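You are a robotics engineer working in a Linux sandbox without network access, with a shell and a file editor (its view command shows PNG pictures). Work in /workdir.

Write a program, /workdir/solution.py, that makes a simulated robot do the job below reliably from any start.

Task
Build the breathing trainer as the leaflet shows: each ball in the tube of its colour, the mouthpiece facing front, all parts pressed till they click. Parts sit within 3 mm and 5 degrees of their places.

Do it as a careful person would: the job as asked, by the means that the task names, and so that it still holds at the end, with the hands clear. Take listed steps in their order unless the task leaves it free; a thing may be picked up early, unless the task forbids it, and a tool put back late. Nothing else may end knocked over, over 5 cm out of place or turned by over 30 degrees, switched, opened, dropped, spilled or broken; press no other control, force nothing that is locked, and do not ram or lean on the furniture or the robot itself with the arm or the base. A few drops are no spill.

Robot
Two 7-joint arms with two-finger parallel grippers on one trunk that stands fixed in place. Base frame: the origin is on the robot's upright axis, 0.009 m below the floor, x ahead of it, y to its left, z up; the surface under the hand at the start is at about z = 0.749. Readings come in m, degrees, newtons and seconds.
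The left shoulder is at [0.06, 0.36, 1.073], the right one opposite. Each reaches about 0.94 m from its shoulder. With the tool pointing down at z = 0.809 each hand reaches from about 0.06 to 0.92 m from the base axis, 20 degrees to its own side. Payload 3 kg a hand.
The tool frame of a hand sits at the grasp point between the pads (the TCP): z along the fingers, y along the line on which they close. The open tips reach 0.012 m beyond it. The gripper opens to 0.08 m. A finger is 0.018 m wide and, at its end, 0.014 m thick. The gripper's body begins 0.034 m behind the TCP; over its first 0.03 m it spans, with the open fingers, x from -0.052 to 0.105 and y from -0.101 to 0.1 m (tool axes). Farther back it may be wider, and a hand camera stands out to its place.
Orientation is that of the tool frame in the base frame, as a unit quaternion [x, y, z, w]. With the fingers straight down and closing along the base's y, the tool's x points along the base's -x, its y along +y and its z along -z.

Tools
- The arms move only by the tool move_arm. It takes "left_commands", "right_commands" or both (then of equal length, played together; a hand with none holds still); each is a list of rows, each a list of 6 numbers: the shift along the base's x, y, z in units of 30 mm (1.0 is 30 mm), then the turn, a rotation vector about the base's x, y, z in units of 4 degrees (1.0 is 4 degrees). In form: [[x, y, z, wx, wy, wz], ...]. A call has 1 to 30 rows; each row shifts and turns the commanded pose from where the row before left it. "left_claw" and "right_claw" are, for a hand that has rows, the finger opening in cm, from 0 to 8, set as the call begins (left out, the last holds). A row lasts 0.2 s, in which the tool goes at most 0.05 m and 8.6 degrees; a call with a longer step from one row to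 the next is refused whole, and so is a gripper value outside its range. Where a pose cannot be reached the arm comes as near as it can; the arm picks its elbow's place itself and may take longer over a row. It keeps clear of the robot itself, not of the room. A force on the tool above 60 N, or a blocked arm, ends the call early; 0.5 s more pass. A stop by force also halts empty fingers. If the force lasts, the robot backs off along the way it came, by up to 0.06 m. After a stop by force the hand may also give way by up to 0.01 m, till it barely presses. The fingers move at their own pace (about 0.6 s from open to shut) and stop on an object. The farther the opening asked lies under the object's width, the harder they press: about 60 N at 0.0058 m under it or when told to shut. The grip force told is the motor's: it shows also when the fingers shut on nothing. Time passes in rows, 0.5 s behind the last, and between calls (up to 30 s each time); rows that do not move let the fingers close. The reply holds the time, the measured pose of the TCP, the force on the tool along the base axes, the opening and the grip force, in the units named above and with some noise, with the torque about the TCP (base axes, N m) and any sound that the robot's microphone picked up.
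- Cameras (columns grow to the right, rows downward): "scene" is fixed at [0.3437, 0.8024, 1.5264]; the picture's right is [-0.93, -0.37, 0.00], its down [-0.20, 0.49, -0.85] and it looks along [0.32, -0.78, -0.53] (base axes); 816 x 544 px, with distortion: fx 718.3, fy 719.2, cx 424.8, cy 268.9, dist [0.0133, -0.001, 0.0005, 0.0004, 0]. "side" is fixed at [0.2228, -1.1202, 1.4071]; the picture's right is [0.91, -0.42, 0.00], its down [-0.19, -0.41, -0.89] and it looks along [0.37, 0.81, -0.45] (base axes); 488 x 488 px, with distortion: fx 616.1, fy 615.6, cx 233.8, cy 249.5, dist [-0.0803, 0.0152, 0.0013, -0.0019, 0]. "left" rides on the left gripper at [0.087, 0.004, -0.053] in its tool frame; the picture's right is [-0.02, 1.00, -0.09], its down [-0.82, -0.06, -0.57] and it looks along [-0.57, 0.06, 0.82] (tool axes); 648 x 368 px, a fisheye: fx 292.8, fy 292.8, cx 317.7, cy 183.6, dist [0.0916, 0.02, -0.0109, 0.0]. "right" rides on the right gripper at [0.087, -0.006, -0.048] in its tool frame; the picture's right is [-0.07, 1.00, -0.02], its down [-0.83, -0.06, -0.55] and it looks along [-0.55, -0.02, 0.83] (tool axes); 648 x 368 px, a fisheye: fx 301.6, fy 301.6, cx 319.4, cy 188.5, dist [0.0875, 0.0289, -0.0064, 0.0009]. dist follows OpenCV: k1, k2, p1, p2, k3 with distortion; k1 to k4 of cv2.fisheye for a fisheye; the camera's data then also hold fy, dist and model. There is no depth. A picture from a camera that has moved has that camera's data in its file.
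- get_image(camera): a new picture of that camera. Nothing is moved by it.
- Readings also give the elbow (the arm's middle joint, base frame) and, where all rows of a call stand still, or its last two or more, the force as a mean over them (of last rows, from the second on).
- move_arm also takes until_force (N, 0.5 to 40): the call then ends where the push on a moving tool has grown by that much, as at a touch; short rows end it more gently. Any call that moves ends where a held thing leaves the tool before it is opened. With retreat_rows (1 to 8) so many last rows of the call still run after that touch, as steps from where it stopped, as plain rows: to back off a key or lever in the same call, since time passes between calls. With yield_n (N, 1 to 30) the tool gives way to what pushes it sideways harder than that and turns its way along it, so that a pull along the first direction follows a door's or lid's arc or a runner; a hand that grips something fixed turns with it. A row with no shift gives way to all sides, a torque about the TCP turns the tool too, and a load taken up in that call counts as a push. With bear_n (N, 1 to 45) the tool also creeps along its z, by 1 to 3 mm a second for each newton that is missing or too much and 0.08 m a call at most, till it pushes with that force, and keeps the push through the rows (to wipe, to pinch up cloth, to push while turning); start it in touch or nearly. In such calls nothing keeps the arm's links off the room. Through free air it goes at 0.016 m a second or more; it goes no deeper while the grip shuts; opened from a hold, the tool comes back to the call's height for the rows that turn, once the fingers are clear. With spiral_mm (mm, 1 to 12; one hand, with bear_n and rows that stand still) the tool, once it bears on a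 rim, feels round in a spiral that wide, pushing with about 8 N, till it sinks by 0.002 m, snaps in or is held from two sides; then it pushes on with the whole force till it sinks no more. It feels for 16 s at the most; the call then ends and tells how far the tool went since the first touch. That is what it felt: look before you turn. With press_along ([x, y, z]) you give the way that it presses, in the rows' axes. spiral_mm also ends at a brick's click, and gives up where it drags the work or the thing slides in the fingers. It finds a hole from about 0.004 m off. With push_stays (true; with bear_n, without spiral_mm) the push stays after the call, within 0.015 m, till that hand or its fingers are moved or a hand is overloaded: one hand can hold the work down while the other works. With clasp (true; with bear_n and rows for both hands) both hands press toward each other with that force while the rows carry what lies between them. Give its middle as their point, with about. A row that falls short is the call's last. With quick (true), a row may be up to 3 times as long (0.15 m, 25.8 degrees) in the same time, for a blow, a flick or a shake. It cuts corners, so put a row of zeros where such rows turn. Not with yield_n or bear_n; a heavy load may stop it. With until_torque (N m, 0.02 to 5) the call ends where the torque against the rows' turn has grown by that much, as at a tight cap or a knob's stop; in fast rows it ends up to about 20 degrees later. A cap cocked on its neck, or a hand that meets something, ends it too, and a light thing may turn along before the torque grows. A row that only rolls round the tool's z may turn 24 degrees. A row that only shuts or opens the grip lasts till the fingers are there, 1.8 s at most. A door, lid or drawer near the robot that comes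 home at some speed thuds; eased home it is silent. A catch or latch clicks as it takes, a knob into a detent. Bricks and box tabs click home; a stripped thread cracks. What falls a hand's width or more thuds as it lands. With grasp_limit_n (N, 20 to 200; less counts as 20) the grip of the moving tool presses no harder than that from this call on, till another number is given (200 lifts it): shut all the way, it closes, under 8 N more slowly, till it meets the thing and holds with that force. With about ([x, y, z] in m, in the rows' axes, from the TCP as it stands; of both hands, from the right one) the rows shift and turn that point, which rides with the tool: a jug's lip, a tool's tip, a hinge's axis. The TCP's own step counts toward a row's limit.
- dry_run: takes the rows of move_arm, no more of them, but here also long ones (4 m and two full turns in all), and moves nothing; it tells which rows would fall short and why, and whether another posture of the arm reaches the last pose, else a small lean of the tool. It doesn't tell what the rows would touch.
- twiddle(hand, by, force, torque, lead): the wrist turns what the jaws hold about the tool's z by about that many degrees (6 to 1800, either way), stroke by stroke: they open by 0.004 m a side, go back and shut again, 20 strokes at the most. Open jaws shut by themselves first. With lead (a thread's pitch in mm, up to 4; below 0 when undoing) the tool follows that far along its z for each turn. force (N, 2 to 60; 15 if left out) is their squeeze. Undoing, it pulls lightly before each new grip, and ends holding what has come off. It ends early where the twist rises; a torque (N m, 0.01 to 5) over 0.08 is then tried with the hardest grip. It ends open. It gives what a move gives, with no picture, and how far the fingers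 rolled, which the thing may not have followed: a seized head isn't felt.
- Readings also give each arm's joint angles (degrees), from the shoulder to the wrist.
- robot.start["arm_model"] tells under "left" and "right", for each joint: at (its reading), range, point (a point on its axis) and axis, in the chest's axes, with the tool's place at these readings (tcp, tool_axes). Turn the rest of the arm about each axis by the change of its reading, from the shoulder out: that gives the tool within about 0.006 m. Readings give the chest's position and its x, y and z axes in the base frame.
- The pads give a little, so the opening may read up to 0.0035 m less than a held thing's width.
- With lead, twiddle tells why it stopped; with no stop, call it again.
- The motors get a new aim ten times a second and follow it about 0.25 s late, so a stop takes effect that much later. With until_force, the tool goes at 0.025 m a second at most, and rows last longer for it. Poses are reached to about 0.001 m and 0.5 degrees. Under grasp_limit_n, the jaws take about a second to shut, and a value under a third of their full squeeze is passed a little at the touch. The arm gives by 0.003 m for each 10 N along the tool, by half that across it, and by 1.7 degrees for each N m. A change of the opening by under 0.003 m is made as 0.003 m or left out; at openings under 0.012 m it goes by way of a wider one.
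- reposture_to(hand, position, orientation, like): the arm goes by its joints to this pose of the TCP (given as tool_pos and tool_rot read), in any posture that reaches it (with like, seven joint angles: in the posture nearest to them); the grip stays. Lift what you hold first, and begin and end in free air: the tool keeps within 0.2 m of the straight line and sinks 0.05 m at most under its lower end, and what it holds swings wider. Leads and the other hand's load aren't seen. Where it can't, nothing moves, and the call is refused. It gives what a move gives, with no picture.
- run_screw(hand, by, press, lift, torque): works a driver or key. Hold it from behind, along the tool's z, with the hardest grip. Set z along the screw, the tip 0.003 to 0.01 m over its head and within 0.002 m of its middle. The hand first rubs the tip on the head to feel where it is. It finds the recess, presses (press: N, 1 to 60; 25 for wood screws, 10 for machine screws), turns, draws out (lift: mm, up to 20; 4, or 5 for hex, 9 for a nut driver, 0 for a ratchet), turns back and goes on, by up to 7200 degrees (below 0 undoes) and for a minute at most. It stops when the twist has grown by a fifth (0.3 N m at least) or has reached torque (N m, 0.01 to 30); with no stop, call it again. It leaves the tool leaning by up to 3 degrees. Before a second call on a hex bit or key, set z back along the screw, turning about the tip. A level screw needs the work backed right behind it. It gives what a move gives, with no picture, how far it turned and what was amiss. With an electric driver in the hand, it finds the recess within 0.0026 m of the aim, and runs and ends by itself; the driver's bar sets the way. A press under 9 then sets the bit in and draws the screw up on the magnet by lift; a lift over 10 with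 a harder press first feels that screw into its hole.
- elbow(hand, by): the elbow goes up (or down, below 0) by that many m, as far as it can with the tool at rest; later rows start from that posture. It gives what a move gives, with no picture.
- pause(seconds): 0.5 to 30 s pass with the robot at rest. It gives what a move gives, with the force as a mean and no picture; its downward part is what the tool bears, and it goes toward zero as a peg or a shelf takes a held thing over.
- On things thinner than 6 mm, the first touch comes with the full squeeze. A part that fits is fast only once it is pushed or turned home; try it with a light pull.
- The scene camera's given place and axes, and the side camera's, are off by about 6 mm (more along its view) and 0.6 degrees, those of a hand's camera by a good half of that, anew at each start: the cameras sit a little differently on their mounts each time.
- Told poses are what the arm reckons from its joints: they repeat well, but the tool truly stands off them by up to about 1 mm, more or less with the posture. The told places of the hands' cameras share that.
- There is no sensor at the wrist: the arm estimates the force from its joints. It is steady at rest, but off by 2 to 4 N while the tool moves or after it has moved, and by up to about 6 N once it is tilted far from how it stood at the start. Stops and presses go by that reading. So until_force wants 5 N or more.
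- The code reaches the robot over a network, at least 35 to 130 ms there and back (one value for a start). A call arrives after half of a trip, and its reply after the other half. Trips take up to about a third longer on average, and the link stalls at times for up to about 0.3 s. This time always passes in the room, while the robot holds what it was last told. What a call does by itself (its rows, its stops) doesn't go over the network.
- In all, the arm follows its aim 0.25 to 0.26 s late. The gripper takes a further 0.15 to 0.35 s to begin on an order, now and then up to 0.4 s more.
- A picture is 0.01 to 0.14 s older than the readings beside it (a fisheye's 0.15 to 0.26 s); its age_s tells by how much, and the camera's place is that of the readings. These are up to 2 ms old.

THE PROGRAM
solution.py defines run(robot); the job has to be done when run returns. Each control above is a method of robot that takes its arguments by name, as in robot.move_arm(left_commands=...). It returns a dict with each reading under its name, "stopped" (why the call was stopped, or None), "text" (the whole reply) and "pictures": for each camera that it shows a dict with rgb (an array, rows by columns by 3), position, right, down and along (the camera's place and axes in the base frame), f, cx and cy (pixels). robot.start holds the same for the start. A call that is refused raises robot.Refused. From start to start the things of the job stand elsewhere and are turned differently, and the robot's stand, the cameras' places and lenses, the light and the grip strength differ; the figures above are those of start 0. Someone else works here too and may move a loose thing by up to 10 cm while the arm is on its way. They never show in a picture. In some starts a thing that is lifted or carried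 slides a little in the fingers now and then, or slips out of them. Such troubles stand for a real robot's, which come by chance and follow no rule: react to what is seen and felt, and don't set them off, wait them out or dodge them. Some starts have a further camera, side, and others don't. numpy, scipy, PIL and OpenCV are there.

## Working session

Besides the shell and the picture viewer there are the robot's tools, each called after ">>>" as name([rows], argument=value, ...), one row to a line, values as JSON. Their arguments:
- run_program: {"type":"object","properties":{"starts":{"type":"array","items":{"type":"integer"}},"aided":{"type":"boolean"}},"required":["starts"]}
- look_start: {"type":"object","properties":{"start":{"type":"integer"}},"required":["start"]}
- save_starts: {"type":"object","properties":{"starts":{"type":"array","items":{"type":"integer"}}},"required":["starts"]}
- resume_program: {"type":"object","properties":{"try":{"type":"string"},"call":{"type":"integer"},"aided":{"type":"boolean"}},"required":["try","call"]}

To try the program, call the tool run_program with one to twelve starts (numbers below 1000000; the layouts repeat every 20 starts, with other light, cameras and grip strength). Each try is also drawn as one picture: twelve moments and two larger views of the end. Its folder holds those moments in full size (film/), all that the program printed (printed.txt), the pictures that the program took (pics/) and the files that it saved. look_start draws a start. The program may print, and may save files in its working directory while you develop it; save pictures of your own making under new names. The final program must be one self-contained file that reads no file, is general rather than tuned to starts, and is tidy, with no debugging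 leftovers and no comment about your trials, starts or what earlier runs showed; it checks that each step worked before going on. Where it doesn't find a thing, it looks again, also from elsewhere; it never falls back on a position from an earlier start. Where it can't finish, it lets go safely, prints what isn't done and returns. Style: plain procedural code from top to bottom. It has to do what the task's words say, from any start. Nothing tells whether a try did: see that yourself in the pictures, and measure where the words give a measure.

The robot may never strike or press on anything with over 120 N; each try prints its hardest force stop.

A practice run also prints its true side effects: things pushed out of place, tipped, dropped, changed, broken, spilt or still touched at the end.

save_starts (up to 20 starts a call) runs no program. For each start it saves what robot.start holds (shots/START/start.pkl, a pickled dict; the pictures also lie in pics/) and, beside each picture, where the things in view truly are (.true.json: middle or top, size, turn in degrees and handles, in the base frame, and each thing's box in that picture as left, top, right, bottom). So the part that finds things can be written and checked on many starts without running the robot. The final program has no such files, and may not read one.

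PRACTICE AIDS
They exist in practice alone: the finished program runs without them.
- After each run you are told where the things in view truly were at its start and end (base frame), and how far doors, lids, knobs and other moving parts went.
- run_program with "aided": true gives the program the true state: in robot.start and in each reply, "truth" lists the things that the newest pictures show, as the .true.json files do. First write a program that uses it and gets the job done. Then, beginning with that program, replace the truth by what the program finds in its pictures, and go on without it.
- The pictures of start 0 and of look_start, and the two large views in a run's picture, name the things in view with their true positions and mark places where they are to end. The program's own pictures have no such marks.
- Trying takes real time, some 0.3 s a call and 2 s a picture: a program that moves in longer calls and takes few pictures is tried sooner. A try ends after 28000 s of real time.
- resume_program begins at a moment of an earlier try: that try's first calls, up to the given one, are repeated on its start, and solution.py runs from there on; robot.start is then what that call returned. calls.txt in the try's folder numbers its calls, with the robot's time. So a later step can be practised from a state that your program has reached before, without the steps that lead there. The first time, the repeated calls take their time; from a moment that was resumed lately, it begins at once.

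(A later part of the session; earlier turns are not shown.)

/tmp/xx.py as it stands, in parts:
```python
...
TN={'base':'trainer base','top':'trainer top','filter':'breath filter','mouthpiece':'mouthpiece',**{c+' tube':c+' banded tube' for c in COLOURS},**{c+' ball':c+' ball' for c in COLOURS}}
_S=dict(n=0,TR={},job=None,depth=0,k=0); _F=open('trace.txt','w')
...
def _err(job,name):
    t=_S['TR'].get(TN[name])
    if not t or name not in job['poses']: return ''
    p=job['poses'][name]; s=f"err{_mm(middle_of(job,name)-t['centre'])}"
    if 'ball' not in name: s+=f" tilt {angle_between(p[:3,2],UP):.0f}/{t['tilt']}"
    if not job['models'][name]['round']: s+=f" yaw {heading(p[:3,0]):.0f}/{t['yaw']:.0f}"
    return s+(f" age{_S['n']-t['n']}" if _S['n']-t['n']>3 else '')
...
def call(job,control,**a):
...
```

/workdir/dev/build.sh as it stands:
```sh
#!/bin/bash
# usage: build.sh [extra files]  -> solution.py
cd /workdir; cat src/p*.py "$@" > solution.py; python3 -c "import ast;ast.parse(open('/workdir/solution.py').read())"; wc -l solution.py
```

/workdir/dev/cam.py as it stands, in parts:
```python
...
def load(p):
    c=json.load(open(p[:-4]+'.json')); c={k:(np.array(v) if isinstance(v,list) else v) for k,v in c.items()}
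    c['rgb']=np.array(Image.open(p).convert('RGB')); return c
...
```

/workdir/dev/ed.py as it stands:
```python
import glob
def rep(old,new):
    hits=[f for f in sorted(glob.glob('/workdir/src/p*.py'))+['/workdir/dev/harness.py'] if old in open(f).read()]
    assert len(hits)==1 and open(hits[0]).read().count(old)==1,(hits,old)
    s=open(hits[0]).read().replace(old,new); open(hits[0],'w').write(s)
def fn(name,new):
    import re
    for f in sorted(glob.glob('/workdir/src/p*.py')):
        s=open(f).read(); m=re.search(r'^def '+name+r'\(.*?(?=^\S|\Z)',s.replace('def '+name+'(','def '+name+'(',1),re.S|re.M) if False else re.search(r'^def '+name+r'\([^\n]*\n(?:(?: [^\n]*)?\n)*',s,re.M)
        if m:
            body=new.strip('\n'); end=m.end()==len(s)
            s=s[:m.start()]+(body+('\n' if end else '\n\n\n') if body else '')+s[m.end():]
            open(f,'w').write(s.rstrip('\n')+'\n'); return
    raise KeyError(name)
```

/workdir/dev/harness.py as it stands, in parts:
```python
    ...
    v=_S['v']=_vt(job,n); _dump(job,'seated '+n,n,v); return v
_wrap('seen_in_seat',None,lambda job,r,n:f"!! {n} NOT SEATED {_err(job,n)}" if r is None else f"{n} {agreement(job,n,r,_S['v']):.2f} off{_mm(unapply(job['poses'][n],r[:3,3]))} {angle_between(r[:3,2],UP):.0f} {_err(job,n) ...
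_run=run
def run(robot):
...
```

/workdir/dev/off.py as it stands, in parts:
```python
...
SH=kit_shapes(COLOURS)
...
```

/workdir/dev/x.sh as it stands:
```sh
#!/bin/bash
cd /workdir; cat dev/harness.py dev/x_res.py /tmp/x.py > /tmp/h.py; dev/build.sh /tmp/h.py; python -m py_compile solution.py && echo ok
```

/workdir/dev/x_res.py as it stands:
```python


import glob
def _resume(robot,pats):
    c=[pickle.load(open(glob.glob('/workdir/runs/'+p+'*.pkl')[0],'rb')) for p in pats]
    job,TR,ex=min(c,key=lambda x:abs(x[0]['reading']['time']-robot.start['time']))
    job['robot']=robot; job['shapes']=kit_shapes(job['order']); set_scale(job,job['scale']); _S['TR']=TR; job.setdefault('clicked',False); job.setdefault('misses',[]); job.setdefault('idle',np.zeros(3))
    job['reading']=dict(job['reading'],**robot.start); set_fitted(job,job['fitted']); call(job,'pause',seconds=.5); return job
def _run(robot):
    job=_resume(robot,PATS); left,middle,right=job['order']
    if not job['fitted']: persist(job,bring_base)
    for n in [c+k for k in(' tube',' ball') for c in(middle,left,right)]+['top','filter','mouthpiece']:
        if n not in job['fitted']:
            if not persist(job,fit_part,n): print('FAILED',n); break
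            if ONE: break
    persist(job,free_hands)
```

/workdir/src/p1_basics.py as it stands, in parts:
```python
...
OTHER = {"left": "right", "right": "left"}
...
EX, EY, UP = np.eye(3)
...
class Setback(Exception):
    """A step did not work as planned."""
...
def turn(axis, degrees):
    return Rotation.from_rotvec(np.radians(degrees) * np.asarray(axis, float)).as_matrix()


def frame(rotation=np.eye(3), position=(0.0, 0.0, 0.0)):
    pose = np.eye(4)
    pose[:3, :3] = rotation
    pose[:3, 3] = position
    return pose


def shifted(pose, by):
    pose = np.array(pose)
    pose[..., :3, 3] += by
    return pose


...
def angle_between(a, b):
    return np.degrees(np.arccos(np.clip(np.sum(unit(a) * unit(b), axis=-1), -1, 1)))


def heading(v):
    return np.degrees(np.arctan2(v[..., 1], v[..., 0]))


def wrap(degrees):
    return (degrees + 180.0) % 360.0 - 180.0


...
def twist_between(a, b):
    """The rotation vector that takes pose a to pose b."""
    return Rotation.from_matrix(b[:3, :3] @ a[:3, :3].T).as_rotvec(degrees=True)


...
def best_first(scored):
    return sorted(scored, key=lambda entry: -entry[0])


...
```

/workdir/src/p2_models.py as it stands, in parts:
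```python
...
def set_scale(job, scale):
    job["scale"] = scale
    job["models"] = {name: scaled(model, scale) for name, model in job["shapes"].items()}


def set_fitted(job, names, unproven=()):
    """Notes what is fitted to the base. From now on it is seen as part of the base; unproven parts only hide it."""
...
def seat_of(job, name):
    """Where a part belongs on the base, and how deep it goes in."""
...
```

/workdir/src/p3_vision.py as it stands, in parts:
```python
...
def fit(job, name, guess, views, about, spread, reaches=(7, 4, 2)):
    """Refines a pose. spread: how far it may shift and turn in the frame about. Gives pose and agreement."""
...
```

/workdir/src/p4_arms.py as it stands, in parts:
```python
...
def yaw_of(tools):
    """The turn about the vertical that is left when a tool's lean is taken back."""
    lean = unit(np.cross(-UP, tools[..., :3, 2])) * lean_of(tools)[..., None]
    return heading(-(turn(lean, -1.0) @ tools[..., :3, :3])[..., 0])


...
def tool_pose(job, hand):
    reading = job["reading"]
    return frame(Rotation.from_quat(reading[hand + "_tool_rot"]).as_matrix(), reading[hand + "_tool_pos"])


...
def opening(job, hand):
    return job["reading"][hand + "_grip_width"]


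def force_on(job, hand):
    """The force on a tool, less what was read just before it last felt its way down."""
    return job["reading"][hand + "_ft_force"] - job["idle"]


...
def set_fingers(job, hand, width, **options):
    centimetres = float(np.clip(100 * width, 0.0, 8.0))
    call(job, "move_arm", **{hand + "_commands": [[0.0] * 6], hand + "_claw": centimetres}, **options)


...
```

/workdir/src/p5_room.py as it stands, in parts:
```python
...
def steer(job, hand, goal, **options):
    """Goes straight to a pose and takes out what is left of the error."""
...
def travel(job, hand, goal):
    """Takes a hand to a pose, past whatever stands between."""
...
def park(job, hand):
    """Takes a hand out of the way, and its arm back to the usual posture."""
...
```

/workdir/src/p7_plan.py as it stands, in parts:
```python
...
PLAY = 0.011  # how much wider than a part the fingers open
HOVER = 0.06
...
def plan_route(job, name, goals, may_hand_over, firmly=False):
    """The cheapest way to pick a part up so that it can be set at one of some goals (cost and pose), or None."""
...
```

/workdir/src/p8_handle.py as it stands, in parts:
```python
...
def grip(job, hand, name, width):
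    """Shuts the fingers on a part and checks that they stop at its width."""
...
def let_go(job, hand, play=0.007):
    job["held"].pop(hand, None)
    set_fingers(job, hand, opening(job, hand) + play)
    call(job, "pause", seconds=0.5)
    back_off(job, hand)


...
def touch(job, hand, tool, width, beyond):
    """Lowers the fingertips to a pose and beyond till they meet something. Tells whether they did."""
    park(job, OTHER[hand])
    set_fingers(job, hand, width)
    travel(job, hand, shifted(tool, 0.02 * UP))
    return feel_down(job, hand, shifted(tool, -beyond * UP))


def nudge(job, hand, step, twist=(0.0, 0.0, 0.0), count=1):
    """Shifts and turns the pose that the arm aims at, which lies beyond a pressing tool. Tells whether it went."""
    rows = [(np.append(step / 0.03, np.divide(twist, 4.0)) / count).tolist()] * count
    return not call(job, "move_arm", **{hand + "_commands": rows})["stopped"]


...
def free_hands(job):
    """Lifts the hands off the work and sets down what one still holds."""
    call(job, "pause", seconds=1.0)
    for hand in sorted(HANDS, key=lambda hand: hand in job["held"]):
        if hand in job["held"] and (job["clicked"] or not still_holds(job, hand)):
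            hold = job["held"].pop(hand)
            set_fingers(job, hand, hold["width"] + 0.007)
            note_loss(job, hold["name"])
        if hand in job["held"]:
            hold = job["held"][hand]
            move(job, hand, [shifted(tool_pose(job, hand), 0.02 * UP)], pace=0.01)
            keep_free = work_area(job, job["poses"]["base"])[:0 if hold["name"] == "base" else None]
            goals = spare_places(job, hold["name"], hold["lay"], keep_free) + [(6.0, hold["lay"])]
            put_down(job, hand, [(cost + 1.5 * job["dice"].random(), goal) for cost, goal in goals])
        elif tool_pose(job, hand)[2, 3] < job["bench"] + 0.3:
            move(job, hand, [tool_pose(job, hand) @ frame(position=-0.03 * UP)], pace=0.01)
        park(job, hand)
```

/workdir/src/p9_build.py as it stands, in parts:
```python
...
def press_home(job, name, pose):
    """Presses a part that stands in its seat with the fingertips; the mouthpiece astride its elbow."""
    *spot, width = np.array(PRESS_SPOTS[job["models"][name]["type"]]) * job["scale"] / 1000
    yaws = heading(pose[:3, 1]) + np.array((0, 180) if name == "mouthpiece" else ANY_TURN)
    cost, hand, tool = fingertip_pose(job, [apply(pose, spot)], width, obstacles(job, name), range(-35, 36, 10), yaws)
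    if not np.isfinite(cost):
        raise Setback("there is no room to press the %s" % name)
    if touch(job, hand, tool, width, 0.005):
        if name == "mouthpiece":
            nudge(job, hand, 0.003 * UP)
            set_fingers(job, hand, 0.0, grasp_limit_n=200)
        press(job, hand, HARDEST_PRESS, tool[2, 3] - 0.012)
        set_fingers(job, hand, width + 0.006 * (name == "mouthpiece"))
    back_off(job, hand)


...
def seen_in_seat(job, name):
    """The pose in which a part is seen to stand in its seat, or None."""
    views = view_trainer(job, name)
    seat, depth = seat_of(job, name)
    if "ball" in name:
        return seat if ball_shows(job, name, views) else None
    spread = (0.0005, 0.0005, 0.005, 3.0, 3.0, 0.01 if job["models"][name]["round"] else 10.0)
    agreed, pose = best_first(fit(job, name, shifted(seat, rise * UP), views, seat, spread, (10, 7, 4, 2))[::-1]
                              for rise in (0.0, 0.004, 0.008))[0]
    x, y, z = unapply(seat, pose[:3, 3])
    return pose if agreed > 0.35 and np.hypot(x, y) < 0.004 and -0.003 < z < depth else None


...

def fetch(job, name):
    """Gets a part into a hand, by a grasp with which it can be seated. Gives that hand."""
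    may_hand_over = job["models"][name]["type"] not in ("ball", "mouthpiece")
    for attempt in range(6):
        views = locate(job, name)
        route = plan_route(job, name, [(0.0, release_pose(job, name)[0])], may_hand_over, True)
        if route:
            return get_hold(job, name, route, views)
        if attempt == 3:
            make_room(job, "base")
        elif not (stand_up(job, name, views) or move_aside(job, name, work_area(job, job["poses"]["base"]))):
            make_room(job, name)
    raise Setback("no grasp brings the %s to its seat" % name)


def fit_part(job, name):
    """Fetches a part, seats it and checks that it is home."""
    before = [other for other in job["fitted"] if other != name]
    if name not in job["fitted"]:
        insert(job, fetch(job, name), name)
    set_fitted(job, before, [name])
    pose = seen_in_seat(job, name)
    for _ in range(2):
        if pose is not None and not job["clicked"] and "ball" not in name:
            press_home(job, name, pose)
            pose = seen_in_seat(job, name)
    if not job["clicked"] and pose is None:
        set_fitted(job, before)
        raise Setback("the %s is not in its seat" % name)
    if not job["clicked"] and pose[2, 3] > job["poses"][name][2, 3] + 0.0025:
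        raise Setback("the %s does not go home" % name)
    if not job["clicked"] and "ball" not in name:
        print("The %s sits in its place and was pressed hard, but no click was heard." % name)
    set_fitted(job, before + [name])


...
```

```bash
cd /workdir && cat > /tmp/x.py <<'E'
def _st(job,h,tag):
    call(job,'get_image',camera=h); T=_S['TR']; r=job['reading']
    print(tag,f"tool {yaw_of(tool_pose(job,h)):.1f} z{tool_pose(job,h)[2,3]*1000:.1f} F",np.round(r[h+'_ft_force']),'M',np.round(r[h+'_ft_torque'],2),*[f"{n[:4]} {T[TN[n]]['yaw']:.0f} z{T[TN[n]]['centre'][2]*1000:.1f} a{_S['n']-T[TN[n]]['n']}" for n in('base','filter','mouthpiece')],job['clicked'])
def _run(robot):
    job=_resume(robot,['028_start23/d0837_seated','028_start34/d0923_seated']); n='mouthpiece'; job['clicked']=False
    off=_S['TR'][n]['yaw']-_S['TR']['trainer base']['yaw']
    seat=job['poses'][n]; job['poses'][n]=seat@frame(turn(UP,off))
    route=plan_route(job,n,[(0.0,seat)],False,True); h=route['hand']
    park(job,OTHER[h]); set_fingers(job,h,route['width']+PLAY)
    tool=job['poses'][n]@route['grasp']; travel(job,h,tool@frame(position=-HOVER*UP)); steer(job,h,tool,until_force=8)
    grip(job,h,n,route['width']); _st(job,h,'grip')
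    for k in range(7):
        call(job,'move_arm',**{h+'_commands':[[0,0,0,0,0,-np.sign(off)*.5]]},about=(seat-tool)[:3,3].tolist()); _st(job,h,k)
    set_fingers(job,h,route['width']+PLAY); _st(job,h,'open')
    grip(job,h,n,route['width'])
    for k in range(4):
        nudge(job,h,.002*UP); _st(job,h,'up')
    nudge(job,h,-.008*UP,count=4)
    let_go(job,h); _st(job,h,'end')
E
dev/x.sh
```

```text
2272 solution.py
ok
```

>>> resume_program(try="028_start23", call=837, aided=true)

```text
start 23: the program ran to its end; ended at 1385 s after 48 calls; force stops 0; side effects: the hand isn't clear of bt mouthpiece; picture: runs/029_start23/film.png
truly, at the start (base frame, m): trainer base middle [0.821, -0.06, 0.799], turned -10.0 degrees; red ball middle [0.729, -0.257, 0.751], turned 142.0 degrees; yellow ball middle [0.804, -0.199, 0.761], turned 41.0 degrees; green ball middle [0.831, -0.231, 0.761], turned -140.0 degrees; red banded tube middle [0.607, 0.243, 0.755], turned -4.0 degrees; yellow banded tube middle [0.8, 0.086, 0.794], turned -108.0 degrees; green banded tube middle [0.624, 0.094, 0.755], turned 62.0 degrees; trainer top middle [0.608, -0.095, 0.75], turned 117.0 degrees; breath filter middle [0.648, -0.224, 0.765], turned 18.0 degrees; mouthpiece middle [0.826, -0.391, 0.767], turned -47.0 degrees; white dust cap middle [0.574, 0.352, 0.748], turned -69.0 degrees; blue dust cap middle [0.691, 0.375, 0.748], turned -70.0 degrees; grooved post middle [0.745, 0.463, 0.825], turned -124.0 degrees; burn gel box middle [0.601, -0.459, 0.756], turned -56.0 degrees; blue eye cup middle [0.574, 0.44, 0.76], turned -146.0 degrees; ball holder middle [0.831, -0.231, 0.746], turned -51.0 degrees
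truly, at the end (base frame, m): trainer base middle [0.64, -0.066, 0.799], turned -76.0 degrees; red ball middle [0.644, -0.02, 0.761], turned 100.0 degrees; yellow ball middle [0.655, -0.062, 0.761], turned 59.0 degrees; green ball middle [0.666, -0.105, 0.761], turned 47.0 degrees; red banded tube middle [0.643, -0.02, 0.805], turned 124.0 degrees; yellow banded tube middle [0.654, -0.063, 0.805], turned -84.0 degrees; green banded tube middle [0.665, -0.105, 0.805], turned 114.0 degrees; trainer top middle [0.664, -0.06, 0.86], turned -76.0 degrees; breath filter middle [0.604, -0.075, 0.79], turned -108.0 degrees; mouthpiece middle [0.595, -0.076, 0.827], turned -86.0 degrees; ball holder middle [0.83, -0.232, 0.746], turned -51.0 degrees; burn gel box middle [0.601, -0.459, 0.756], turned -56.0 degrees; cold pack box middle [0.71, -0.553, 0.759], turned -85.0 degrees; brown carton left bottom flap middle [0.646, -0.738, 0.749], turned to 0.0 degrees (shut 90.0, open 0.0); brown carton left wall middle [0.728, -0.718, 0.749], turned to 2.0 degrees (shut 90.0, open 0.0); brown carton front bottom flap middle [0.65, -0.773, 0.742], turned to 0.0 degrees (shut 90.0, open 0.0)
truly, parts that move: brown carton left bottom flap turns from 90 (shut) to 0 (open) degrees: 0 at the start, 0 to 0 on the way, 0 at the end; brown carton left wall turns from 90 (shut) to 0 (open) degrees: 2 at the start, 2 to 2 on the way, 2 at the end; brown carton front bottom flap turns from 90 (shut) to 0 (open) degrees: 0 at the start, 0 to 0 on the way, 0 at the end; brown carton left top flap turns from 90 (shut) to 0 (open) degrees: 0 at the start, 0 to 0 on the way, 0 at the end
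grip tool 170.1 z825.5 F [-1. -1. -0.] M [-0.18 -0.35  0.02] base -90 z799.0 a0 filt -121 z790.0 a0 mout -100 z826.0 a0 False
0 tool 172.1 z825.5 F [-2. -1. -0.] M [-0.22 -0.24 -0.06] base -88 z799.0 a0 filt -120 z790.0 a0 mout -98 z826.0 a0 False
1 tool 174.4 z825.5 F [-2. -0. -1.] M [-0.18 -0.21 -0.06] base -86 z799.0 a0 filt -117 z790.0 a0 mout -96 z826.0 a0 False
2 tool 176.4 z825.5 F [-2. -0.  0.] M [-0.17 -0.26  0.04] base -84 z799.0 a0 filt -115 z790.0 a0 mout -94 z826.0 a0 False
3 tool 178.3 z825.5 F [-1. -1. -0.] M [-0.16 -0.28  0.01] base -82 z799.0 a0 filt -114 z790.0 a0 mout -92 z826.0 a0 False
4 tool -179.7 z825.5 F [-2. -1. -1.] M [-0.14 -0.38  0.02] base -80 z799.0 a0 filt -111 z790.0 a0 mout -90 z826.0 a0 False
5 tool -177.9 z825.5 F [-1. -1. -1.] M [-0.27 -0.28 -0.02] base -78 z799.0 a0 filt -110 z790.0 a0 mout -88 z826.0 a0 False
6 tool -175.8 z825.3 F [-1. -1. -1.] M [-0.28 -0.22  0.02] base -76 z799.0 a0 filt -107 z790.0 a0 mout -86 z826.0 a0 False
open tool -175.8 z825.3 F [-2. -1. -2.] M [-0.23 -0.29 -0.01] base -76 z799.0 a0 filt -108 z790.0 a0 mout -86 z826.0 a0 False
up tool -175.8 z826.7 F [-2. -0. -5.] M [-0.29 -0.24 -0.01] base -76 z800.0 a0 filt -108 z791.0 a0 mout -86 z827.0 a0 False
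up tool -175.8 z828.7 F [-2. -0. -5.] M [-0.3  -0.2  -0.02] base -76 z802.0 a0 filt -108 z793.0 a0 mout -86 z830.0 a0 False
up tool -175.8 z830.5 F [-1.  0. -4.] M [-0.26 -0.08  0.03] base -76 z804.0 a0 filt -108 z795.0 a0 mout -86 z832.0 a0 False
up tool -175.8 z833.1 F [-1. -0. -3.] M [-0.19 -0.13  0.06] base -76 z806.0 a0 filt -108 z797.0 a0 mout -86 z834.0 a0 False
end tool -175.8 z872.6 F [-2.  0. -1.] M [-0.2  -0.34  0.02] base -76 z799.0 a0 filt -108 z790.0 a0 mout -86 z827.0 a0 False
```

```bash
cd /workdir && cat > /tmp/x.py <<'E'
def _st(job,h,tag):
    call(job,'get_image',camera=h); T=_S['TR']; r=job['reading']
    print(tag,f"tool {yaw_of(tool_pose(job,h)):.1f} z{tool_pose(job,h)[2,3]*1000:.1f} F",np.round(r[h+'_ft_force']),'M',np.round(r[h+'_ft_torque'],2),*[f"{n[:4]} {T[TN[n]]['yaw']:.0f} z{T[TN[n]]['centre'][2]*1000:.1f} a{_S['n']-T[TN[n]]['n']}" for n in('base','filter','mouthpiece')],job['clicked'],f"w{opening(job,h)*1000:.1f} f{r[h+'_grasp_force']}")
def _run(robot):
    job=_resume(robot,['028_start34/d0900_hold']); n='mouthpiece'; h='left'; job['clicked']=False
    _st(job,h,'start')
    for k in range(11):
        nudge(job,h,-.002*UP); _st(job,h,k)
E
dev/x.sh
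```

```text
2261 solution.py
ok
```

>>> resume_program(try="028_start34", call=902, aided=true)

```text
start 34: the program ran to its end; ended at 1447 s after 25 calls; force stops 0; side effects: bt mouthpiece is still touched; picture: runs/030_start34/film.png
truly, at the start (base frame, m): trainer base middle [0.773, -0.114, 0.796], turned 78.0 degrees; red ball middle [0.673, -0.499, 0.745], turned 110.0 degrees; yellow ball middle [0.771, -0.28, 0.754], turned 125.0 degrees; green ball middle [0.751, -0.322, 0.754], turned -133.0 degrees; red banded tube middle [0.826, 0.171, 0.791], turned -93.0 degrees; yellow banded tube middle [0.789, 0.042, 0.75], turned -145.0 degrees; green banded tube middle [0.765, 0.144, 0.791], turned -102.0 degrees; trainer top middle [0.62, 0.029, 0.744], turned 142.0 degrees; breath filter middle [0.623, -0.127, 0.76], turned -85.0 degrees; mouthpiece middle [0.6, -0.291, 0.748], turned 143.0 degrees; ball holder middle [0.751, -0.322, 0.74], turned -117.0 degrees; blue dust cap middle [0.695, 0.285, 0.742], turned -123.0 degrees; white dust cap middle [0.62, 0.352, 0.742], turned -85.0 degrees; burn gel box middle [0.562, -0.532, 0.751], turned -101.0 degrees; grooved post middle [0.836, 0.342, 0.826], turned -150.0 degrees; cold pack box middle [0.703, -0.578, 0.76], turned -87.0 degrees
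truly, at the end (base frame, m): trainer base middle [0.623, 0.016, 0.796], turned -91.0 degrees; red ball middle [0.638, 0.062, 0.756], turned 171.0 degrees; yellow ball middle [0.638, 0.015, 0.756], turned 114.0 degrees; green ball middle [0.636, -0.03, 0.756], turned -16.0 degrees; red banded tube middle [0.639, 0.062, 0.801], turned 175.0 degrees; yellow banded tube middle [0.638, 0.015, 0.801], turned 9.0 degrees; green banded tube middle [0.637, -0.031, 0.801], turned -127.0 degrees; trainer top middle [0.649, 0.015, 0.859], turned -91.0 degrees; breath filter middle [0.585, 0.017, 0.786], turned -117.0 degrees; mouthpiece middle [0.575, 0.016, 0.824], turned -84.0 degrees; blue dust cap middle [0.695, 0.285, 0.742], turned -123.0 degrees; burn gel box middle [0.562, -0.532, 0.751], turned -101.0 degrees; cold pack box middle [0.703, -0.578, 0.76], turned -87.0 degrees; white dust cap middle [0.62, 0.352, 0.742], turned -85.0 degrees; brown carton left bottom flap middle [0.609, -0.762, 0.742], turned to 0.0 degrees (shut 90.0, open 0.0); brown carton front bottom flap middle [0.597, -0.796, 0.736], turned to 0.0 degrees (shut 90.0, open 0.0)
truly, parts that move: brown carton left bottom flap turns from 90 (shut) to 0 (open) degrees: 0 at the start, 0 to 0 on the way, 0 at the end; brown carton front bottom flap turns from 90 (shut) to 0 (open) degrees: 0 at the start, 0 to 0 on the way, 0 at the end; brown carton left wall turns from 90 (shut) to 0 (open) degrees: 2 at the start, 2 to 2 on the way, 2 at the end
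start tool 178.1 z844.4 F [ 2.  0. -1.] M [ 0.12  0.29 -0.24] base -91 z796.0 a0 filt -117 z786.0 a0 mout -92 z846.0 a0 False w30.7 f21.7
0 tool 178.3 z842.2 F [ 2. -1. -1.] M [ 0.34  0.03 -0.11] base -91 z796.0 a0 filt -117 z786.0 a0 mout -92 z843.0 a0 False w30.7 f22.0
1 tool 178.1 z840.1 F [ 2. -0.  0.] M [ 0.14  0.34 -0.06] base -91 z796.0 a0 filt -117 z786.0 a0 mout -84 z841.0 a0 False w30.6 f21.9
2 tool 178.1 z837.9 F [ 2. -1. -0.] M [0.15 0.23 0.07] base -91 z796.0 a0 filt -117 z786.0 a0 mout -84 z839.0 a0 False w30.6 f20.9
3 tool 178.1 z836.5 F [ 1. -1.  0.] M [ 0.07  0.24 -0.07] base -91 z796.0 a0 filt -117 z786.0 a0 mout -84 z837.0 a0 False w30.6 f21.6
4 tool 178.1 z834.5 F [ 2. -0.  0.] M [ 0.21  0.24 -0.16] base -91 z796.0 a0 filt -117 z786.0 a0 mout -84 z835.0 a0 False w30.4 f21.6
5 tool 178.1 z832.6 F [3. 0. 1.] M [ 0.13  0.27 -0.08] base -91 z796.0 a0 filt -117 z786.0 a0 mout -84 z833.0 a0 False w30.4 f21.2
6 tool 178.1 z830.6 F [3. 1. 0.] M [ 0.01  0.28 -0.13] base -91 z796.0 a0 filt -117 z786.0 a0 mout -84 z831.0 a0 False w30.4 f21.8
7 tool 178.1 z828.8 F [4. 1. 1.] M [ 0.06  0.41 -0.27] base -91 z796.0 a0 filt -117 z786.0 a0 mout -84 z830.0 a0 False w30.4 f21.3
8 tool 178.3 z827.5 F [3. 0. 3.] M [ 0.05  0.37 -0.14] base -91 z796.0 a0 filt -117 z786.0 a0 mout -84 z828.0 a0 False w30.4 f21.2
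9 tool 178.1 z825.1 F [3. 1. 3.] M [0.   0.44 0.  ] base -91 z796.0 a0 filt -117 z786.0 a0 mout -84 z826.0 a0 False w30.4 f20.7
10 tool 178.1 z823.4 F [4. 1. 4.] M [ 0.02  0.44 -0.18] base -91 z796.0 a0 filt -117 z786.0 a0 mout -84 z824.0 a0 True w30.4 f20.8
```

```bash
cd /workdir && cat > /tmp/x.py <<'E'
def _st(job,h,tag):
    call(job,'get_image',camera=h); T=_S['TR']; r=job['reading']
    print(tag,f"tool {yaw_of(tool_pose(job,h)):.1f} z{tool_pose(job,h)[2,3]*1000:.1f} F",np.round(r[h+'_ft_force']),'M',np.round(r[h+'_ft_torque'],2),*[f"{n[:4]} {T[TN[n]]['yaw']:.0f} z{T[TN[n]]['centre'][2]*1000:.1f}" for n in('base','filter','mouthpiece')],r.get('heard'))
def _run(robot):
    job=_resume(robot,['028_start23/d0837_seated','028_start34/d0923_seated']); n='mouthpiece'; job['clicked']=False
    off=_S['TR'][n]['yaw']-_S['TR']['trainer base']['yaw']
    seat=job['poses'][n]; job['poses'][n]=seat@frame(turn(UP,off))
    route=plan_route(job,n,[(0.0,seat)],False,True); h=route['hand']
    park(job,OTHER[h]); set_fingers(job,h,route['width']+PLAY)
    tool=job['poses'][n]@route['grasp']; travel(job,h,tool@frame(position=-HOVER*UP)); steer(job,h,tool,until_force=8)
    grip(job,h,n,route['width']); _st(job,h,'grip')
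    nudge(job,h,-.013*UP,count=8); _st(job,h,'down')
    for k in range(7):
        call(job,'move_arm',**{h+'_commands':[[0,0,0,0,0,-np.sign(off)*.5]]},about=(seat-tool)[:3,3].tolist()); _st(job,h,k)
    nudge(job,h,.013*UP,count=8)
    let_go(job,h); _st(job,h,'end')
E
dev/x.sh
```

```text
2269 solution.py
ok
```

>>> resume_program(try="028_start23", call=837, aided=true)

```text
start 23: the program ran to its end; ended at 1385 s after 38 calls; force stops 0; side effects: the hand isn't clear of bt mouthpiece; picture: runs/031_start23/film.png
truly, at the start (base frame, m): trainer base middle [0.821, -0.06, 0.799], turned -10.0 degrees; red ball middle [0.729, -0.257, 0.751], turned 142.0 degrees; yellow ball middle [0.804, -0.199, 0.761], turned 41.0 degrees; green ball middle [0.831, -0.231, 0.761], turned -140.0 degrees; red banded tube middle [0.607, 0.243, 0.755], turned -4.0 degrees; yellow banded tube middle [0.8, 0.086, 0.794], turned -108.0 degrees; green banded tube middle [0.624, 0.094, 0.755], turned 62.0 degrees; trainer top middle [0.608, -0.095, 0.75], turned 117.0 degrees; breath filter middle [0.648, -0.224, 0.765], turned 18.0 degrees; mouthpiece middle [0.826, -0.391, 0.767], turned -47.0 degrees; white dust cap middle [0.574, 0.352, 0.748], turned -69.0 degrees; blue dust cap middle [0.691, 0.375, 0.748], turned -70.0 degrees; grooved post middle [0.745, 0.463, 0.825], turned -124.0 degrees; burn gel box middle [0.601, -0.459, 0.756], turned -56.0 degrees; blue eye cup middle [0.574, 0.44, 0.76], turned -146.0 degrees; ball holder middle [0.831, -0.231, 0.746], turned -51.0 degrees
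truly, at the end (base frame, m): trainer base middle [0.642, -0.073, 0.799], turned -89.0 degrees; red ball middle [0.656, -0.029, 0.761], turned 89.0 degrees; yellow ball middle [0.657, -0.073, 0.761], turned 49.0 degrees; green ball middle [0.659, -0.117, 0.761], turned 39.0 degrees; red banded tube middle [0.655, -0.029, 0.805], turned 111.0 degrees; yellow banded tube middle [0.657, -0.073, 0.805], turned -97.0 degrees; green banded tube middle [0.658, -0.117, 0.805], turned 102.0 degrees; trainer top middle [0.667, -0.073, 0.86], turned -89.0 degrees; breath filter middle [0.605, -0.074, 0.79], turned -120.0 degrees; mouthpiece middle [0.597, -0.075, 0.826], turned -86.0 degrees; ball holder middle [0.83, -0.232, 0.746], turned -51.0 degrees; burn gel box middle [0.601, -0.459, 0.756], turned -56.0 degrees; cold pack box middle [0.71, -0.553, 0.759], turned -85.0 degrees; brown carton left bottom flap middle [0.646, -0.738, 0.749], turned to 0.0 degrees (shut 90.0, open 0.0); brown carton left wall middle [0.728, -0.718, 0.749], turned to 2.0 degrees (shut 90.0, open 0.0); brown carton front bottom flap middle [0.65, -0.773, 0.742], turned to 0.0 degrees (shut 90.0, open 0.0)
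truly, parts that move: brown carton left bottom flap turns from 90 (shut) to 0 (open) degrees: 0 at the start, 0 to 0 on the way, 0 at the end; brown carton left wall turns from 90 (shut) to 0 (open) degrees: 2 at the start, 2 to 2 on the way, 2 at the end; brown carton front bottom flap turns from 90 (shut) to 0 (open) degrees: 0 at the start, 0 to 0 on the way, 0 at the end
grip tool 170.4 z825.0 F [-2. -1.  0.] M [-0.17 -0.24  0.07] base -90 z799.0 filt -122 z790.0 mout -100 z826.0 snap
down tool 170.3 z825.0 F [-6.  4. 23.] M [ 0.11 -0.04  0.08] base -90 z799.0 filt -122 z790.0 mout -100 z826.0 snap
0 tool 172.1 z825.0 F [-4.  3. 21.] M [ 0.03 -0.18 -0.17] base -90 z799.0 filt -121 z790.0 mout -98 z826.0 snap
1 tool 174.1 z825.0 F [-5.  3. 21.] M [-0.01 -0.34 -0.14] base -89 z799.0 filt -121 z790.0 mout -96 z826.0 snap
2 tool 176.0 z825.0 F [-5.  2. 21.] M [-0.02 -0.4  -0.2 ] base -89 z799.0 filt -121 z790.0 mout -94 z826.0 snap
3 tool 177.9 z824.9 F [-4.  4. 22.] M [-0.02 -0.27 -0.19] base -89 z799.0 filt -121 z790.0 mout -92 z826.0 snap
4 tool -179.8 z824.9 F [-4.  4. 22.] M [-0.05 -0.39 -0.22] base -89 z799.0 filt -121 z790.0 mout -90 z826.0 snap
5 tool -178.3 z824.9 F [-4.  4. 22.] M [-0.14 -0.36 -0.24] base -89 z799.0 filt -121 z790.0 mout -89 z826.0 snap
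6 tool -176.2 z824.9 F [-4.  3. 22.] M [-0.14 -0.22 -0.15] base -89 z799.0 filt -121 z790.0 mout -87 z826.0 snap
end tool -175.3 z872.0 F [-2. -0. -2.] M [-0.12 -0.32  0.08] base -89 z799.0 filt -120 z790.0 mout -86 z826.0 snap
```

```bash
cd /workdir && cat > /tmp/e.py <<'E'
exec(open('/workdir/dev/ed.py').read())
fn('press','''
def press(job, hand, limit, lowest, spin=0.0):
    """Pushes straight down till a little past a click, or to a force or a height; turns by spin; then eases off.

    The arm bends under the push, so its sideways force and its turn are taken out as it goes."""
    start, aimed, turned = tool_pose(job, hand), np.zeros(3), np.zeros(3)
    tool, force = start, force_on(job, hand)
    while tool[2, 3] > lowest and force[2] < limit and aimed[2] > -0.06:
        step = 0.00015 * force + 0.3 * (start - tool)[:3, 3]
        step[2] = -np.clip((limit - force[2]) / 5000, 0.001, 0.002)
        twist = 0.7 * twist_between(tool, start)
        if not nudge(job, hand, step, twist):
            return
        aimed, turned, tool, force = aimed + step, turned + twist, tool_pose(job, hand), force_on(job, hand)
        if job["clicked"] and not spin:
            limit = min(limit, force[2] + 3)
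    if not spin or nudge(job, hand, np.zeros(3), spin * UP, 12):
        nudge(job, hand, (tool - start)[:3, 3] - aimed, twist_between(start, tool) - turned, 6)
''')
rep('''    spread = (0.0005, 0.0005, 0.005, 3.0, 3.0, 0.01 if job["models"][name]["round"] else 10.0)
    agreed, pose = best_first(fit(job, name, shifted(seat, rise * UP), views, seat, spread, (10, 7, 4, 2))[::-1]
                              for rise in (0.0, 0.004, 0.008))[0]
''','''    spread = (0.0005, 0.0005, 0.005, 3.0, 3.0, 0.01 if job["models"][name]["round"] else 10.0)
    guesses = [seat @ frame(turn(UP, yaw), rise * UP)
               for yaw in (range(-60, 61, 15) if name == "mouthpiece" else [0]) for rise in (0.0, 0.004, 0.008)]
    agreed, pose = best_first(fit(job, name, guess, views, seat, spread, (10, 7, 4, 2))[::-1] for guess in guesses)[0]
''')
rep('''def fetch(job, name):''','''def face_front(job, name, pose):
    """Turns a seated part till it is seen to face front; a push keeps the base from turning along."""
    for _ in range(4):
        if pose is None:
            break
        seat = seat_of(job, name)[0]
        askew = wrap(heading(pose[:3, 0]) - heading(seat[:3, 0]))
        if abs(askew) < 2.5:
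            return
        job["poses"][name] = pose
        route = plan_route(job, name, [(0.0, seat)], False, True)
        if not route:
            break
        hand, tool = route["hand"], pose @ route["grasp"]
        if touch(job, hand, tool, route["width"] + PLAY, 0.0):
            break
        grip(job, hand, name, route["width"])
        press(job, hand, min(30.0, 0.8 * job["reading"][hand + "_grasp_force"]), tool[2, 3] - 0.004, -askew)
        let_go(job, hand)
        pose = seen_in_seat(job, name)
    raise Setback("the %s is not seen to face front" % name)


def fetch(job, name):''')
rep('''    if not job["clicked"] and "ball" not in name:
        print(''','''    if name == "mouthpiece":
        face_front(job, name, pose)
    if not job["clicked"] and "ball" not in name:
        print(''')
rep('''{angle_between(r[:3,2],UP):.0f} {_err(job,n)}")
_run=run''','''{angle_between(r[:3,2],UP):.0f} askew {wrap(heading(r[:3,0])-heading(job['poses']['base'][:3,0])):.1f} {_err(job,n)}")
_run=run''')
E
python /tmp/e.py && cat > /tmp/x.py <<'E'
def _st(job,h,tag):
    call(job,'get_image',camera=h); T=_S['TR']; r=job['reading']
    print(tag,f"tool {yaw_of(tool_pose(job,h)):.1f} z{tool_pose(job,h)[2,3]*1000:.1f} F",np.round(r[h+'_ft_force']),'Mz',np.round(r[h+'_ft_torque'][2],2),'g',r[h+'_grasp_force'],*[f"{n[:4]} {T[TN[n]]['yaw']:.0f} z{T[TN[n]]['centre'][2]*1000:.1f}" for n in('base','filter','mouthpiece')])
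_nudge=nudge
def nudge(job,h,step,twist=(0.,0.,0.),count=1):
    if count==12: _st(job,h,'before')
    r=_nudge(job,h,step,twist,count)
    if count==12: _st(job,h,'after')
    if count==6 and _S.get('lift'):
        _nudge(job,h,.005*UP,count=4); _st(job,h,'lift'); _nudge(job,h,-.005*UP,count=4)
    return r
def _run(robot):
    job=_resume(robot,['028_start27/d0961_seated','028_start34/d0923_seated','028_start30/d0977_seated','028_start32/d0834_seated']); n='mouthpiece'
    set_fitted(job,job['fitted'][:-1],[n])
    pose=seen_in_seat(job,n)
    if abs(wrap(heading(pose[:3,0])-heading(job['poses']['base'][:3,0])))<5: pose=pose@frame(turn(UP,8))
    _S['lift']=1
    try: face_front(job,n,pose)
    except Setback as e: print(e)
    free_hands(job)
E
dev/x.sh; for s in 27 30 32 34; do grep -A12 "fit_part mouth" runs/028_start$s/trace.txt >/dev/null; grep -E "measure_hold -> mouth" runs/028_start$s/trace.txt | tail -1 | cut -c1-60; done
```

```text
2300 solution.py
ok
 923    measure_hold -> mouthpiece 0.67 w27.1 f51 err(0.2 0.
 907    measure_hold -> mouthpiece 0.65 w28.1 f34 err(-0.8 -
 769    measure_hold -> mouthpiece 0.63 w26.7 f20 err(-0.9 -
 900    measure_hold -> mouthpiece 0.67 w30.7 f22 err(-0.2 0
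```

>>> resume_program(try="028_start27", call=961, aided=true)

```text
start 27: the program ran to its end; ended at 1759 s after 97 calls; force stops 1, the hardest at 74 N; side effects: none; picture: runs/032_start27/film.png
truly, at the start (base frame, m): trainer base middle [0.77, -0.184, 0.793], turned 87.0 degrees; red ball middle [0.671, -0.387, 0.748], turned -80.0 degrees; yellow ball middle [0.833, -0.42, 0.759], turned -110.0 degrees; green ball middle [0.843, -0.38, 0.759], turned -98.0 degrees; red banded tube middle [0.64, -0.118, 0.752], turned 165.0 degrees; yellow banded tube middle [0.719, 0.031, 0.752], turned 112.0 degrees; green banded tube middle [0.796, 0.006, 0.789], turned -100.0 degrees; trainer top middle [0.866, 0.001, 0.747], turned -94.0 degrees; breath filter middle [0.56, -0.263, 0.761], turned 3.0 degrees; mouthpiece middle [0.606, -0.434, 0.751], turned 147.0 degrees; burn gel box middle [0.556, -0.615, 0.754], turned -147.0 degrees; white dust cap middle [0.654, 0.236, 0.747], turned -69.0 degrees; cold pack box middle [0.678, -0.641, 0.755], turned -101.0 degrees; blue eye cup middle [0.704, 0.289, 0.759], turned -97.0 degrees; blue dust cap middle [0.774, 0.183, 0.747], turned -56.0 degrees; ball holder middle [0.833, -0.42, 0.745], turned -104.0 degrees
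truly, at the end (base frame, m): trainer base middle [0.653, 0.01, 0.793], turned -88.0 degrees; red ball middle [0.665, 0.053, 0.758], turned -115.0 degrees; yellow ball middle [0.666, 0.012, 0.758], turned -135.0 degrees; green ball middle [0.668, -0.03, 0.758], turned -44.0 degrees; red banded tube middle [0.665, 0.052, 0.798], turned 72.0 degrees; yellow banded tube middle [0.667, 0.011, 0.798], turned -117.0 degrees; green banded tube middle [0.668, -0.03, 0.798], turned 13.0 degrees; trainer top middle [0.676, 0.011, 0.85], turned -88.0 degrees; breath filter middle [0.619, 0.009, 0.784], turned 146.0 degrees; mouthpiece middle [0.611, 0.009, 0.819], turned -90.0 degrees; burn gel box middle [0.556, -0.615, 0.754], turned -147.0 degrees; cold pack box middle [0.678, -0.641, 0.755], turned -101.0 degrees; eye pad box middle [0.752, 0.625, 0.772], turned -105.0 degrees; top sign middle [0.699, 0.481, 0.762], turned -95.0 degrees; eye pad box middle [0.74, 0.708, 0.772], turned -89.0 degrees; brown carton left bottom flap middle [0.58, -0.77, 0.747], turned to 0.0 degrees (shut 90.0, open 0.0)
truly, parts that move: brown carton left bottom flap turns from 90 (shut) to 0 (open) degrees: 0 at the start, 0 to 0 on the way, 0 at the end; brown carton front bottom flap turns from 90 (shut) to 0 (open) degrees: 0 at the start, 0 to 0 on the way, 0 at the end
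before tool -172.1 z813.2 F [-2.  2. 32.] Mz 0.16 g 51.0 base -89 z793.0 filt 145 z784.0 mout -90 z818.0
after tool -178.4 z813.2 F [-0.  4. 32.] Mz 0.43 g 51.0 base -89 z793.0 filt 144 z784.0 mout -96 z818.0
lift tool -179.2 z817.5 F [ 1.  1. -2.] Mz 0.18 g 51.2 base -90 z797.0 filt 144 z788.0 mout -97 z822.0
before tool 174.4 z812.5 F [ 0. -0. 30.] Mz 0.18 g 50.7 base -89 z793.0 filt 145 z784.0 mout -96 z818.0
after tool -179.9 z812.7 F [-3.  1. 30.] Mz -0.29 g 51.2 base -88 z793.0 filt 145 z784.0 mout -90 z818.0
lift tool -179.1 z817.0 F [-1.  1. -1.] Mz -0.01 g 50.9 base -88 z798.0 filt 146 z789.0 mout -90 z823.0
```

>>> resume_program(try="028_start32", call=834, aided=true)

```text
start 32: the program ran to its end; ended at 1492 s after 95 calls; force stops 0; side effects: none; picture: runs/033_start32/film.png
truly, at the start (base frame, m): trainer base middle [0.854, 0.12, 0.795], turned 8.0 degrees; red ball middle [0.783, -0.326, 0.764], turned 22.0 degrees; yellow ball middle [0.818, -0.226, 0.761], turned -102.0 degrees; green ball middle [0.808, -0.272, 0.761], turned -102.0 degrees; red banded tube middle [0.721, 0.149, 0.755], turned 71.0 degrees; yellow banded tube middle [0.821, -0.106, 0.79], turned -65.0 degrees; green banded tube middle [0.695, -0.144, 0.755], turned -155.0 degrees; trainer top middle [0.603, 0.132, 0.75], turned 50.0 degrees; breath filter middle [0.692, -0.238, 0.764], turned 38.0 degrees; mouthpiece middle [0.631, -0.339, 0.765], turned -71.0 degrees; white dust cap middle [0.583, 0.25, 0.749], turned -80.0 degrees; blue eye cup middle [0.571, 0.344, 0.761], turned -78.0 degrees; blue dust cap middle [0.681, 0.273, 0.749], turned -128.0 degrees; grooved post middle [0.759, 0.35, 0.829], turned -111.0 degrees; white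 eye cup middle [0.651, 0.383, 0.761], turned -56.0 degrees; grooved post middle [0.784, 0.415, 0.829], turned -111.0 degrees
truly, at the end (base frame, m): trainer base middle [0.681, -0.041, 0.795], turned -84.0 degrees; red ball middle [0.69, 0.0, 0.761], turned -152.0 degrees; yellow ball middle [0.694, -0.04, 0.761], turned 39.0 degrees; green ball middle [0.699, -0.079, 0.761], turned -142.0 degrees; red banded tube middle [0.69, 0.0, 0.8], turned 76.0 degrees; yellow banded tube middle [0.694, -0.04, 0.8], turned 121.0 degrees; green banded tube middle [0.698, -0.079, 0.8], turned 86.0 degrees; trainer top middle [0.703, -0.039, 0.849], turned -84.0 degrees; breath filter middle [0.648, -0.045, 0.786], turned 129.0 degrees; mouthpiece middle [0.64, -0.045, 0.819], turned -85.0 degrees; top sign middle [0.593, 0.549, 0.766], turned -60.0 degrees; burn gel box middle [0.588, -0.577, 0.759], turned -69.0 degrees; eye pad box middle [0.637, 0.708, 0.772], turned -97.0 degrees; eye pad box middle [0.613, 0.788, 0.772], turned -81.0 degrees; cold pack box middle [0.753, -0.545, 0.759], turned -133.0 degrees; brown carton left bottom flap middle [0.698, -0.739, 0.75], turned to 0.0 degrees (shut 90.0, open 0.0)
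truly, parts that move: brown carton left bottom flap turns from 90 (shut) to 0 (open) degrees: 0 at the start, 0 to 0 on the way, 0 at the end; brown carton front bottom flap turns from 90 (shut) to 0 (open) degrees: 0 at the start, 0 to 0 on the way, 0 at the end; brown carton left wall turns from 90 (shut) to 0 (open) degrees: 2 at the start, 2 to 2 on the way, 2 at the end
before tool -165.8 z814.4 F [-0.  2. 18.] Mz -0.06 g 20.2 base -84 z795.0 filt 129 z786.0 mout -83 z819.0
after tool -174.4 z814.2 F [ 0.  1. 18.] Mz 0.25 g 19.9 base -84 z795.0 filt 128 z786.0 mout -91 z819.0
lift tool -174.5 z818.5 F [ 2.  1. -2.] Mz -0.04 g 20.3 base -84 z799.0 filt 128 z791.0 mout -92 z824.0
before tool 178.3 z814.3 F [ 0.  0. 18.] Mz -0.02 g 20.1 base -84 z795.0 filt 128 z786.0 mout -92 z819.0
after tool -174.9 z814.3 F [ 1.  1. 19.] Mz -0.2 g 20.1 base -84 z795.0 filt 129 z786.0 mout -85 z819.0
lift tool -174.5 z818.6 F [ 1.  0. -2.] Mz 0.01 g 20.3 base -84 z799.0 filt 129 z790.0 mout -85 z824.0
```

```bash
cd /workdir && cat runs/032_start27/trace.txt runs/033_start32/trace.txt | cut -c1-160
```

```text
  11 seen_in_seat -> mouthpiece 0.76 off(-0.0 -0.4 -0.4) 1 askew -0.7 err(-0.4 -0.1 0.1) tilt 0/0 yaw -89/-90 
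  11 plan_route -> mouthpiece 4.0 left handover=False at(-0.0 -2.8 19.0) (616.0 12.6 813.3) lean 19 yaw -172 [8s]
  36 press -> limit 30 above lowest 4.0 f 2 
  50 seen_in_seat -> mouthpiece 0.79 off(-0.0 -0.2 -0.5) 1 askew -6.7 err(-0.2 -0.5 0.1) tilt 0/0 yaw -89/-96 
  50 plan_route -> mouthpiece 4.0 left handover=False at(-0.0 -2.8 19.0) (616.3 10.1 813.2) lean 19 yaw 174 [8s]
  76 press -> limit 30 above lowest 3.8 f 2 
  90 seen_in_seat -> mouthpiece 0.76 off(-0.0 -0.4 -0.2) 1 askew -2.3 err(-0.4 0.0 0.1) tilt 0/0 yaw -88/-90 
  90 free_hands 
  97 FINAL yellowt(-0.4 -0.5 -0.2) tilt 0/0 redtube(0.1 -0.4 -0.2) tilt 0/0 greentu(0.0 -0.7 -0.2) tilt 0/0 yellowb(0.6 -1.5 -0.4) redball(0.1 -1.4 -0.4) greenb
  97 cpu 26
  11 seen_in_seat -> mouthpiece 0.68 off(-0.0 -0.4 -0.0) 1 askew 1.1 err(0.2 -0.2 0.8) tilt 0/0 yaw -85/-84 
  11 plan_route -> mouthpiece 3.5 left handover=False at(0.0 -0.0 18.4) (647.1 -43.4 814.5) lean 19 yaw -166 [10s]
  36 press -> limit 16 above lowest 3.7 f 1 
  51 seen_in_seat -> mouthpiece 0.70 off(-0.1 -0.3 -0.1) 0 askew -7.3 err(1.1 -1.4 0.7) tilt 0/0 yaw -84/-92 
  51 plan_route -> mouthpiece 3.5 left handover=False at(0.0 0.0 18.4) (648.0 -44.5 814.3) lean 20 yaw 178 [11s]
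  73 press -> limit 16 above lowest 4.2 f 1 
  88 seen_in_seat -> mouthpiece 0.69 off(-0.0 -0.2 -0.2) 0 askew -0.6 err(0.1 -0.9 0.8) tilt 0/0 yaw -84/-85 
  88 free_hands 
  95 FINAL yellowt(0.1 0.4 0.0) tilt 0/0 redtube(-0.1 0.1 0.0) tilt 0/0 greentu(0.3 -0.3 0.0) tilt 0/0 yellowb(0.1 0.4 0.0) redball(-0.1 0.1 0.0) greenba(-0.7 -
  95 cpu 35
```

```bash
cd /workdir && cat > /tmp/e.py <<'E'
exec(open('/workdir/dev/ed.py').read())
rep('''        elif tool_pose(job, hand)[2, 3] < job["bench"] + 0.3:
''','''        elif tool_pose(job, hand)[2, 3] < job["bench"] + 0.3:
            if job["reading"][hand + "_grasp_force"] > 5:
                set_fingers(job, hand, opening(job, hand) + 0.007)
''')
E
python /tmp/e.py; cat > dev/t14.py <<'E'
exec(open('/workdir/dev/off.py').read())
out=[]
for f in sorted(glob.glob('runs/0[23][2-8]_start*/d*_seated_mouthpiece.pkl')):
    job,TR,(n,v)=pickle.load(open(f,'rb')); job['shapes']=SH; set_scale(job,job['scale'])
    view_trainer=lambda job,n:v
    t=time.time(); pose=seen_in_seat(job,n); seat=seat_of(job,n)[0]
    out.append(f[5:8]+'_'+f.split('start')[1].split('/')[0]+(':None' if pose is None else f":{wrap(heading(pose[:3,0])-heading(seat[:3,0])):.1f}")+f"/{wrap(TR['mouthpiece']['yaw']-TR['trainer base']['yaw']):.0f}")
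print(*out,time.time()-t)
E
python dev/t14.py; dev/build.sh dev/harness.py; sed -n 1,26p src/p2_models.py
```

```text
025_0:3.1/3 025_1:-1.4/0 025_13:-1.1/-1 025_3:-0.2/-1 025_5:0.6/0 025_5:0.5/1 026_17:-0.5/-1 026_18:-0.2/-1 026_19:1.0/1 026_2:-0.7/-1 026_4:-0.4/0 026_6:-0.5/15 026_7:-0.5/0 026_8:0.4/-1 026_8:0.5/-1 026_9:-0.1/0 027_16:-0.1/0 028_20:-0.3/0 028_23:-9.6/-10 028_27:-0.9/-1 028_28:-0.5/0 028_30:-1.4/0 028_30:-0.8/-1 028_31:0.5/0 028_32:1.0/1 028_32:1.2/0 028_34:9.6/10 028_35:1.3/1 028_36:0.3/0 032_27:-0.7/-1 032_27:-6.7/-7 032_27:-2.3/-2 033_32:1.1/0 033_32:-7.3/-8 033_32:-0.6/-1 0.8909118175506592
2266 solution.py


# ---------------------------------------------------------------- part shapes (drawn in mm, at scale 1)

# Hue, its tolerance, and the saturations over which a paint's match rises and falls again.
PAINTS = {
    "red": (0, 13, 0.28, 0.50, 2.0, 3.0),
    "yellow": (47, 9, 0.45, 0.68, 2.0, 3.0),
    "green": (126, 25, 0.22, 0.45, 2.0, 3.0),
    "blue": (206, 12, 0.22, 0.48, 2.0, 3.0),
    "teal": (168, 16, 0.12, 0.28, 0.62, 0.8),
    "orange": (18, 9, 0.24, 0.45, 2.0, 3.0),
    "white": (0, 180, -2.0, -1.0, 0.10, 0.30),
    "clear": (0, 180, -2.0, -1.0, 0.07, 0.19),
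    "dark": (0, 180, -2.0, -1.0, 0.35, 0.6),
}
PAINT = {name: k for k, name in enumerate(PAINTS)}
PAINT_TABLE = np.array(list(PAINTS.values()), np.float32)
SMOOTH, CREASE, PRINT = range(3)

PITCH, ROW_Y, POST_Y, PORT_Y = 43.0, 14.2, 43.2, -35.6  # places on the base; its front is -y
DECK, POST_TOP, PORT_TOP = 24.0, 115.0, 38.0
TUBE_RADIUS, TUBE_LENGTH, BALL_RADIUS, FILTER_HEIGHT = 14.5, 105.0, 10.5, 48.0
SEATS = {"tube": (ROW_Y, 10.0, 14.0), "ball": (ROW_Y, 20.5, 105.0), "top": (ROW_Y + 10.0, 107.0, 8.0),
         "filter": (PORT_Y, DECK, 14.0), "mouthpiece": (PORT_Y, 58.0, 14.0)}  # y, z and depth
SPOUT = frame(turn(EX, 55.0), (0.0, 0.0, 24.6))
```

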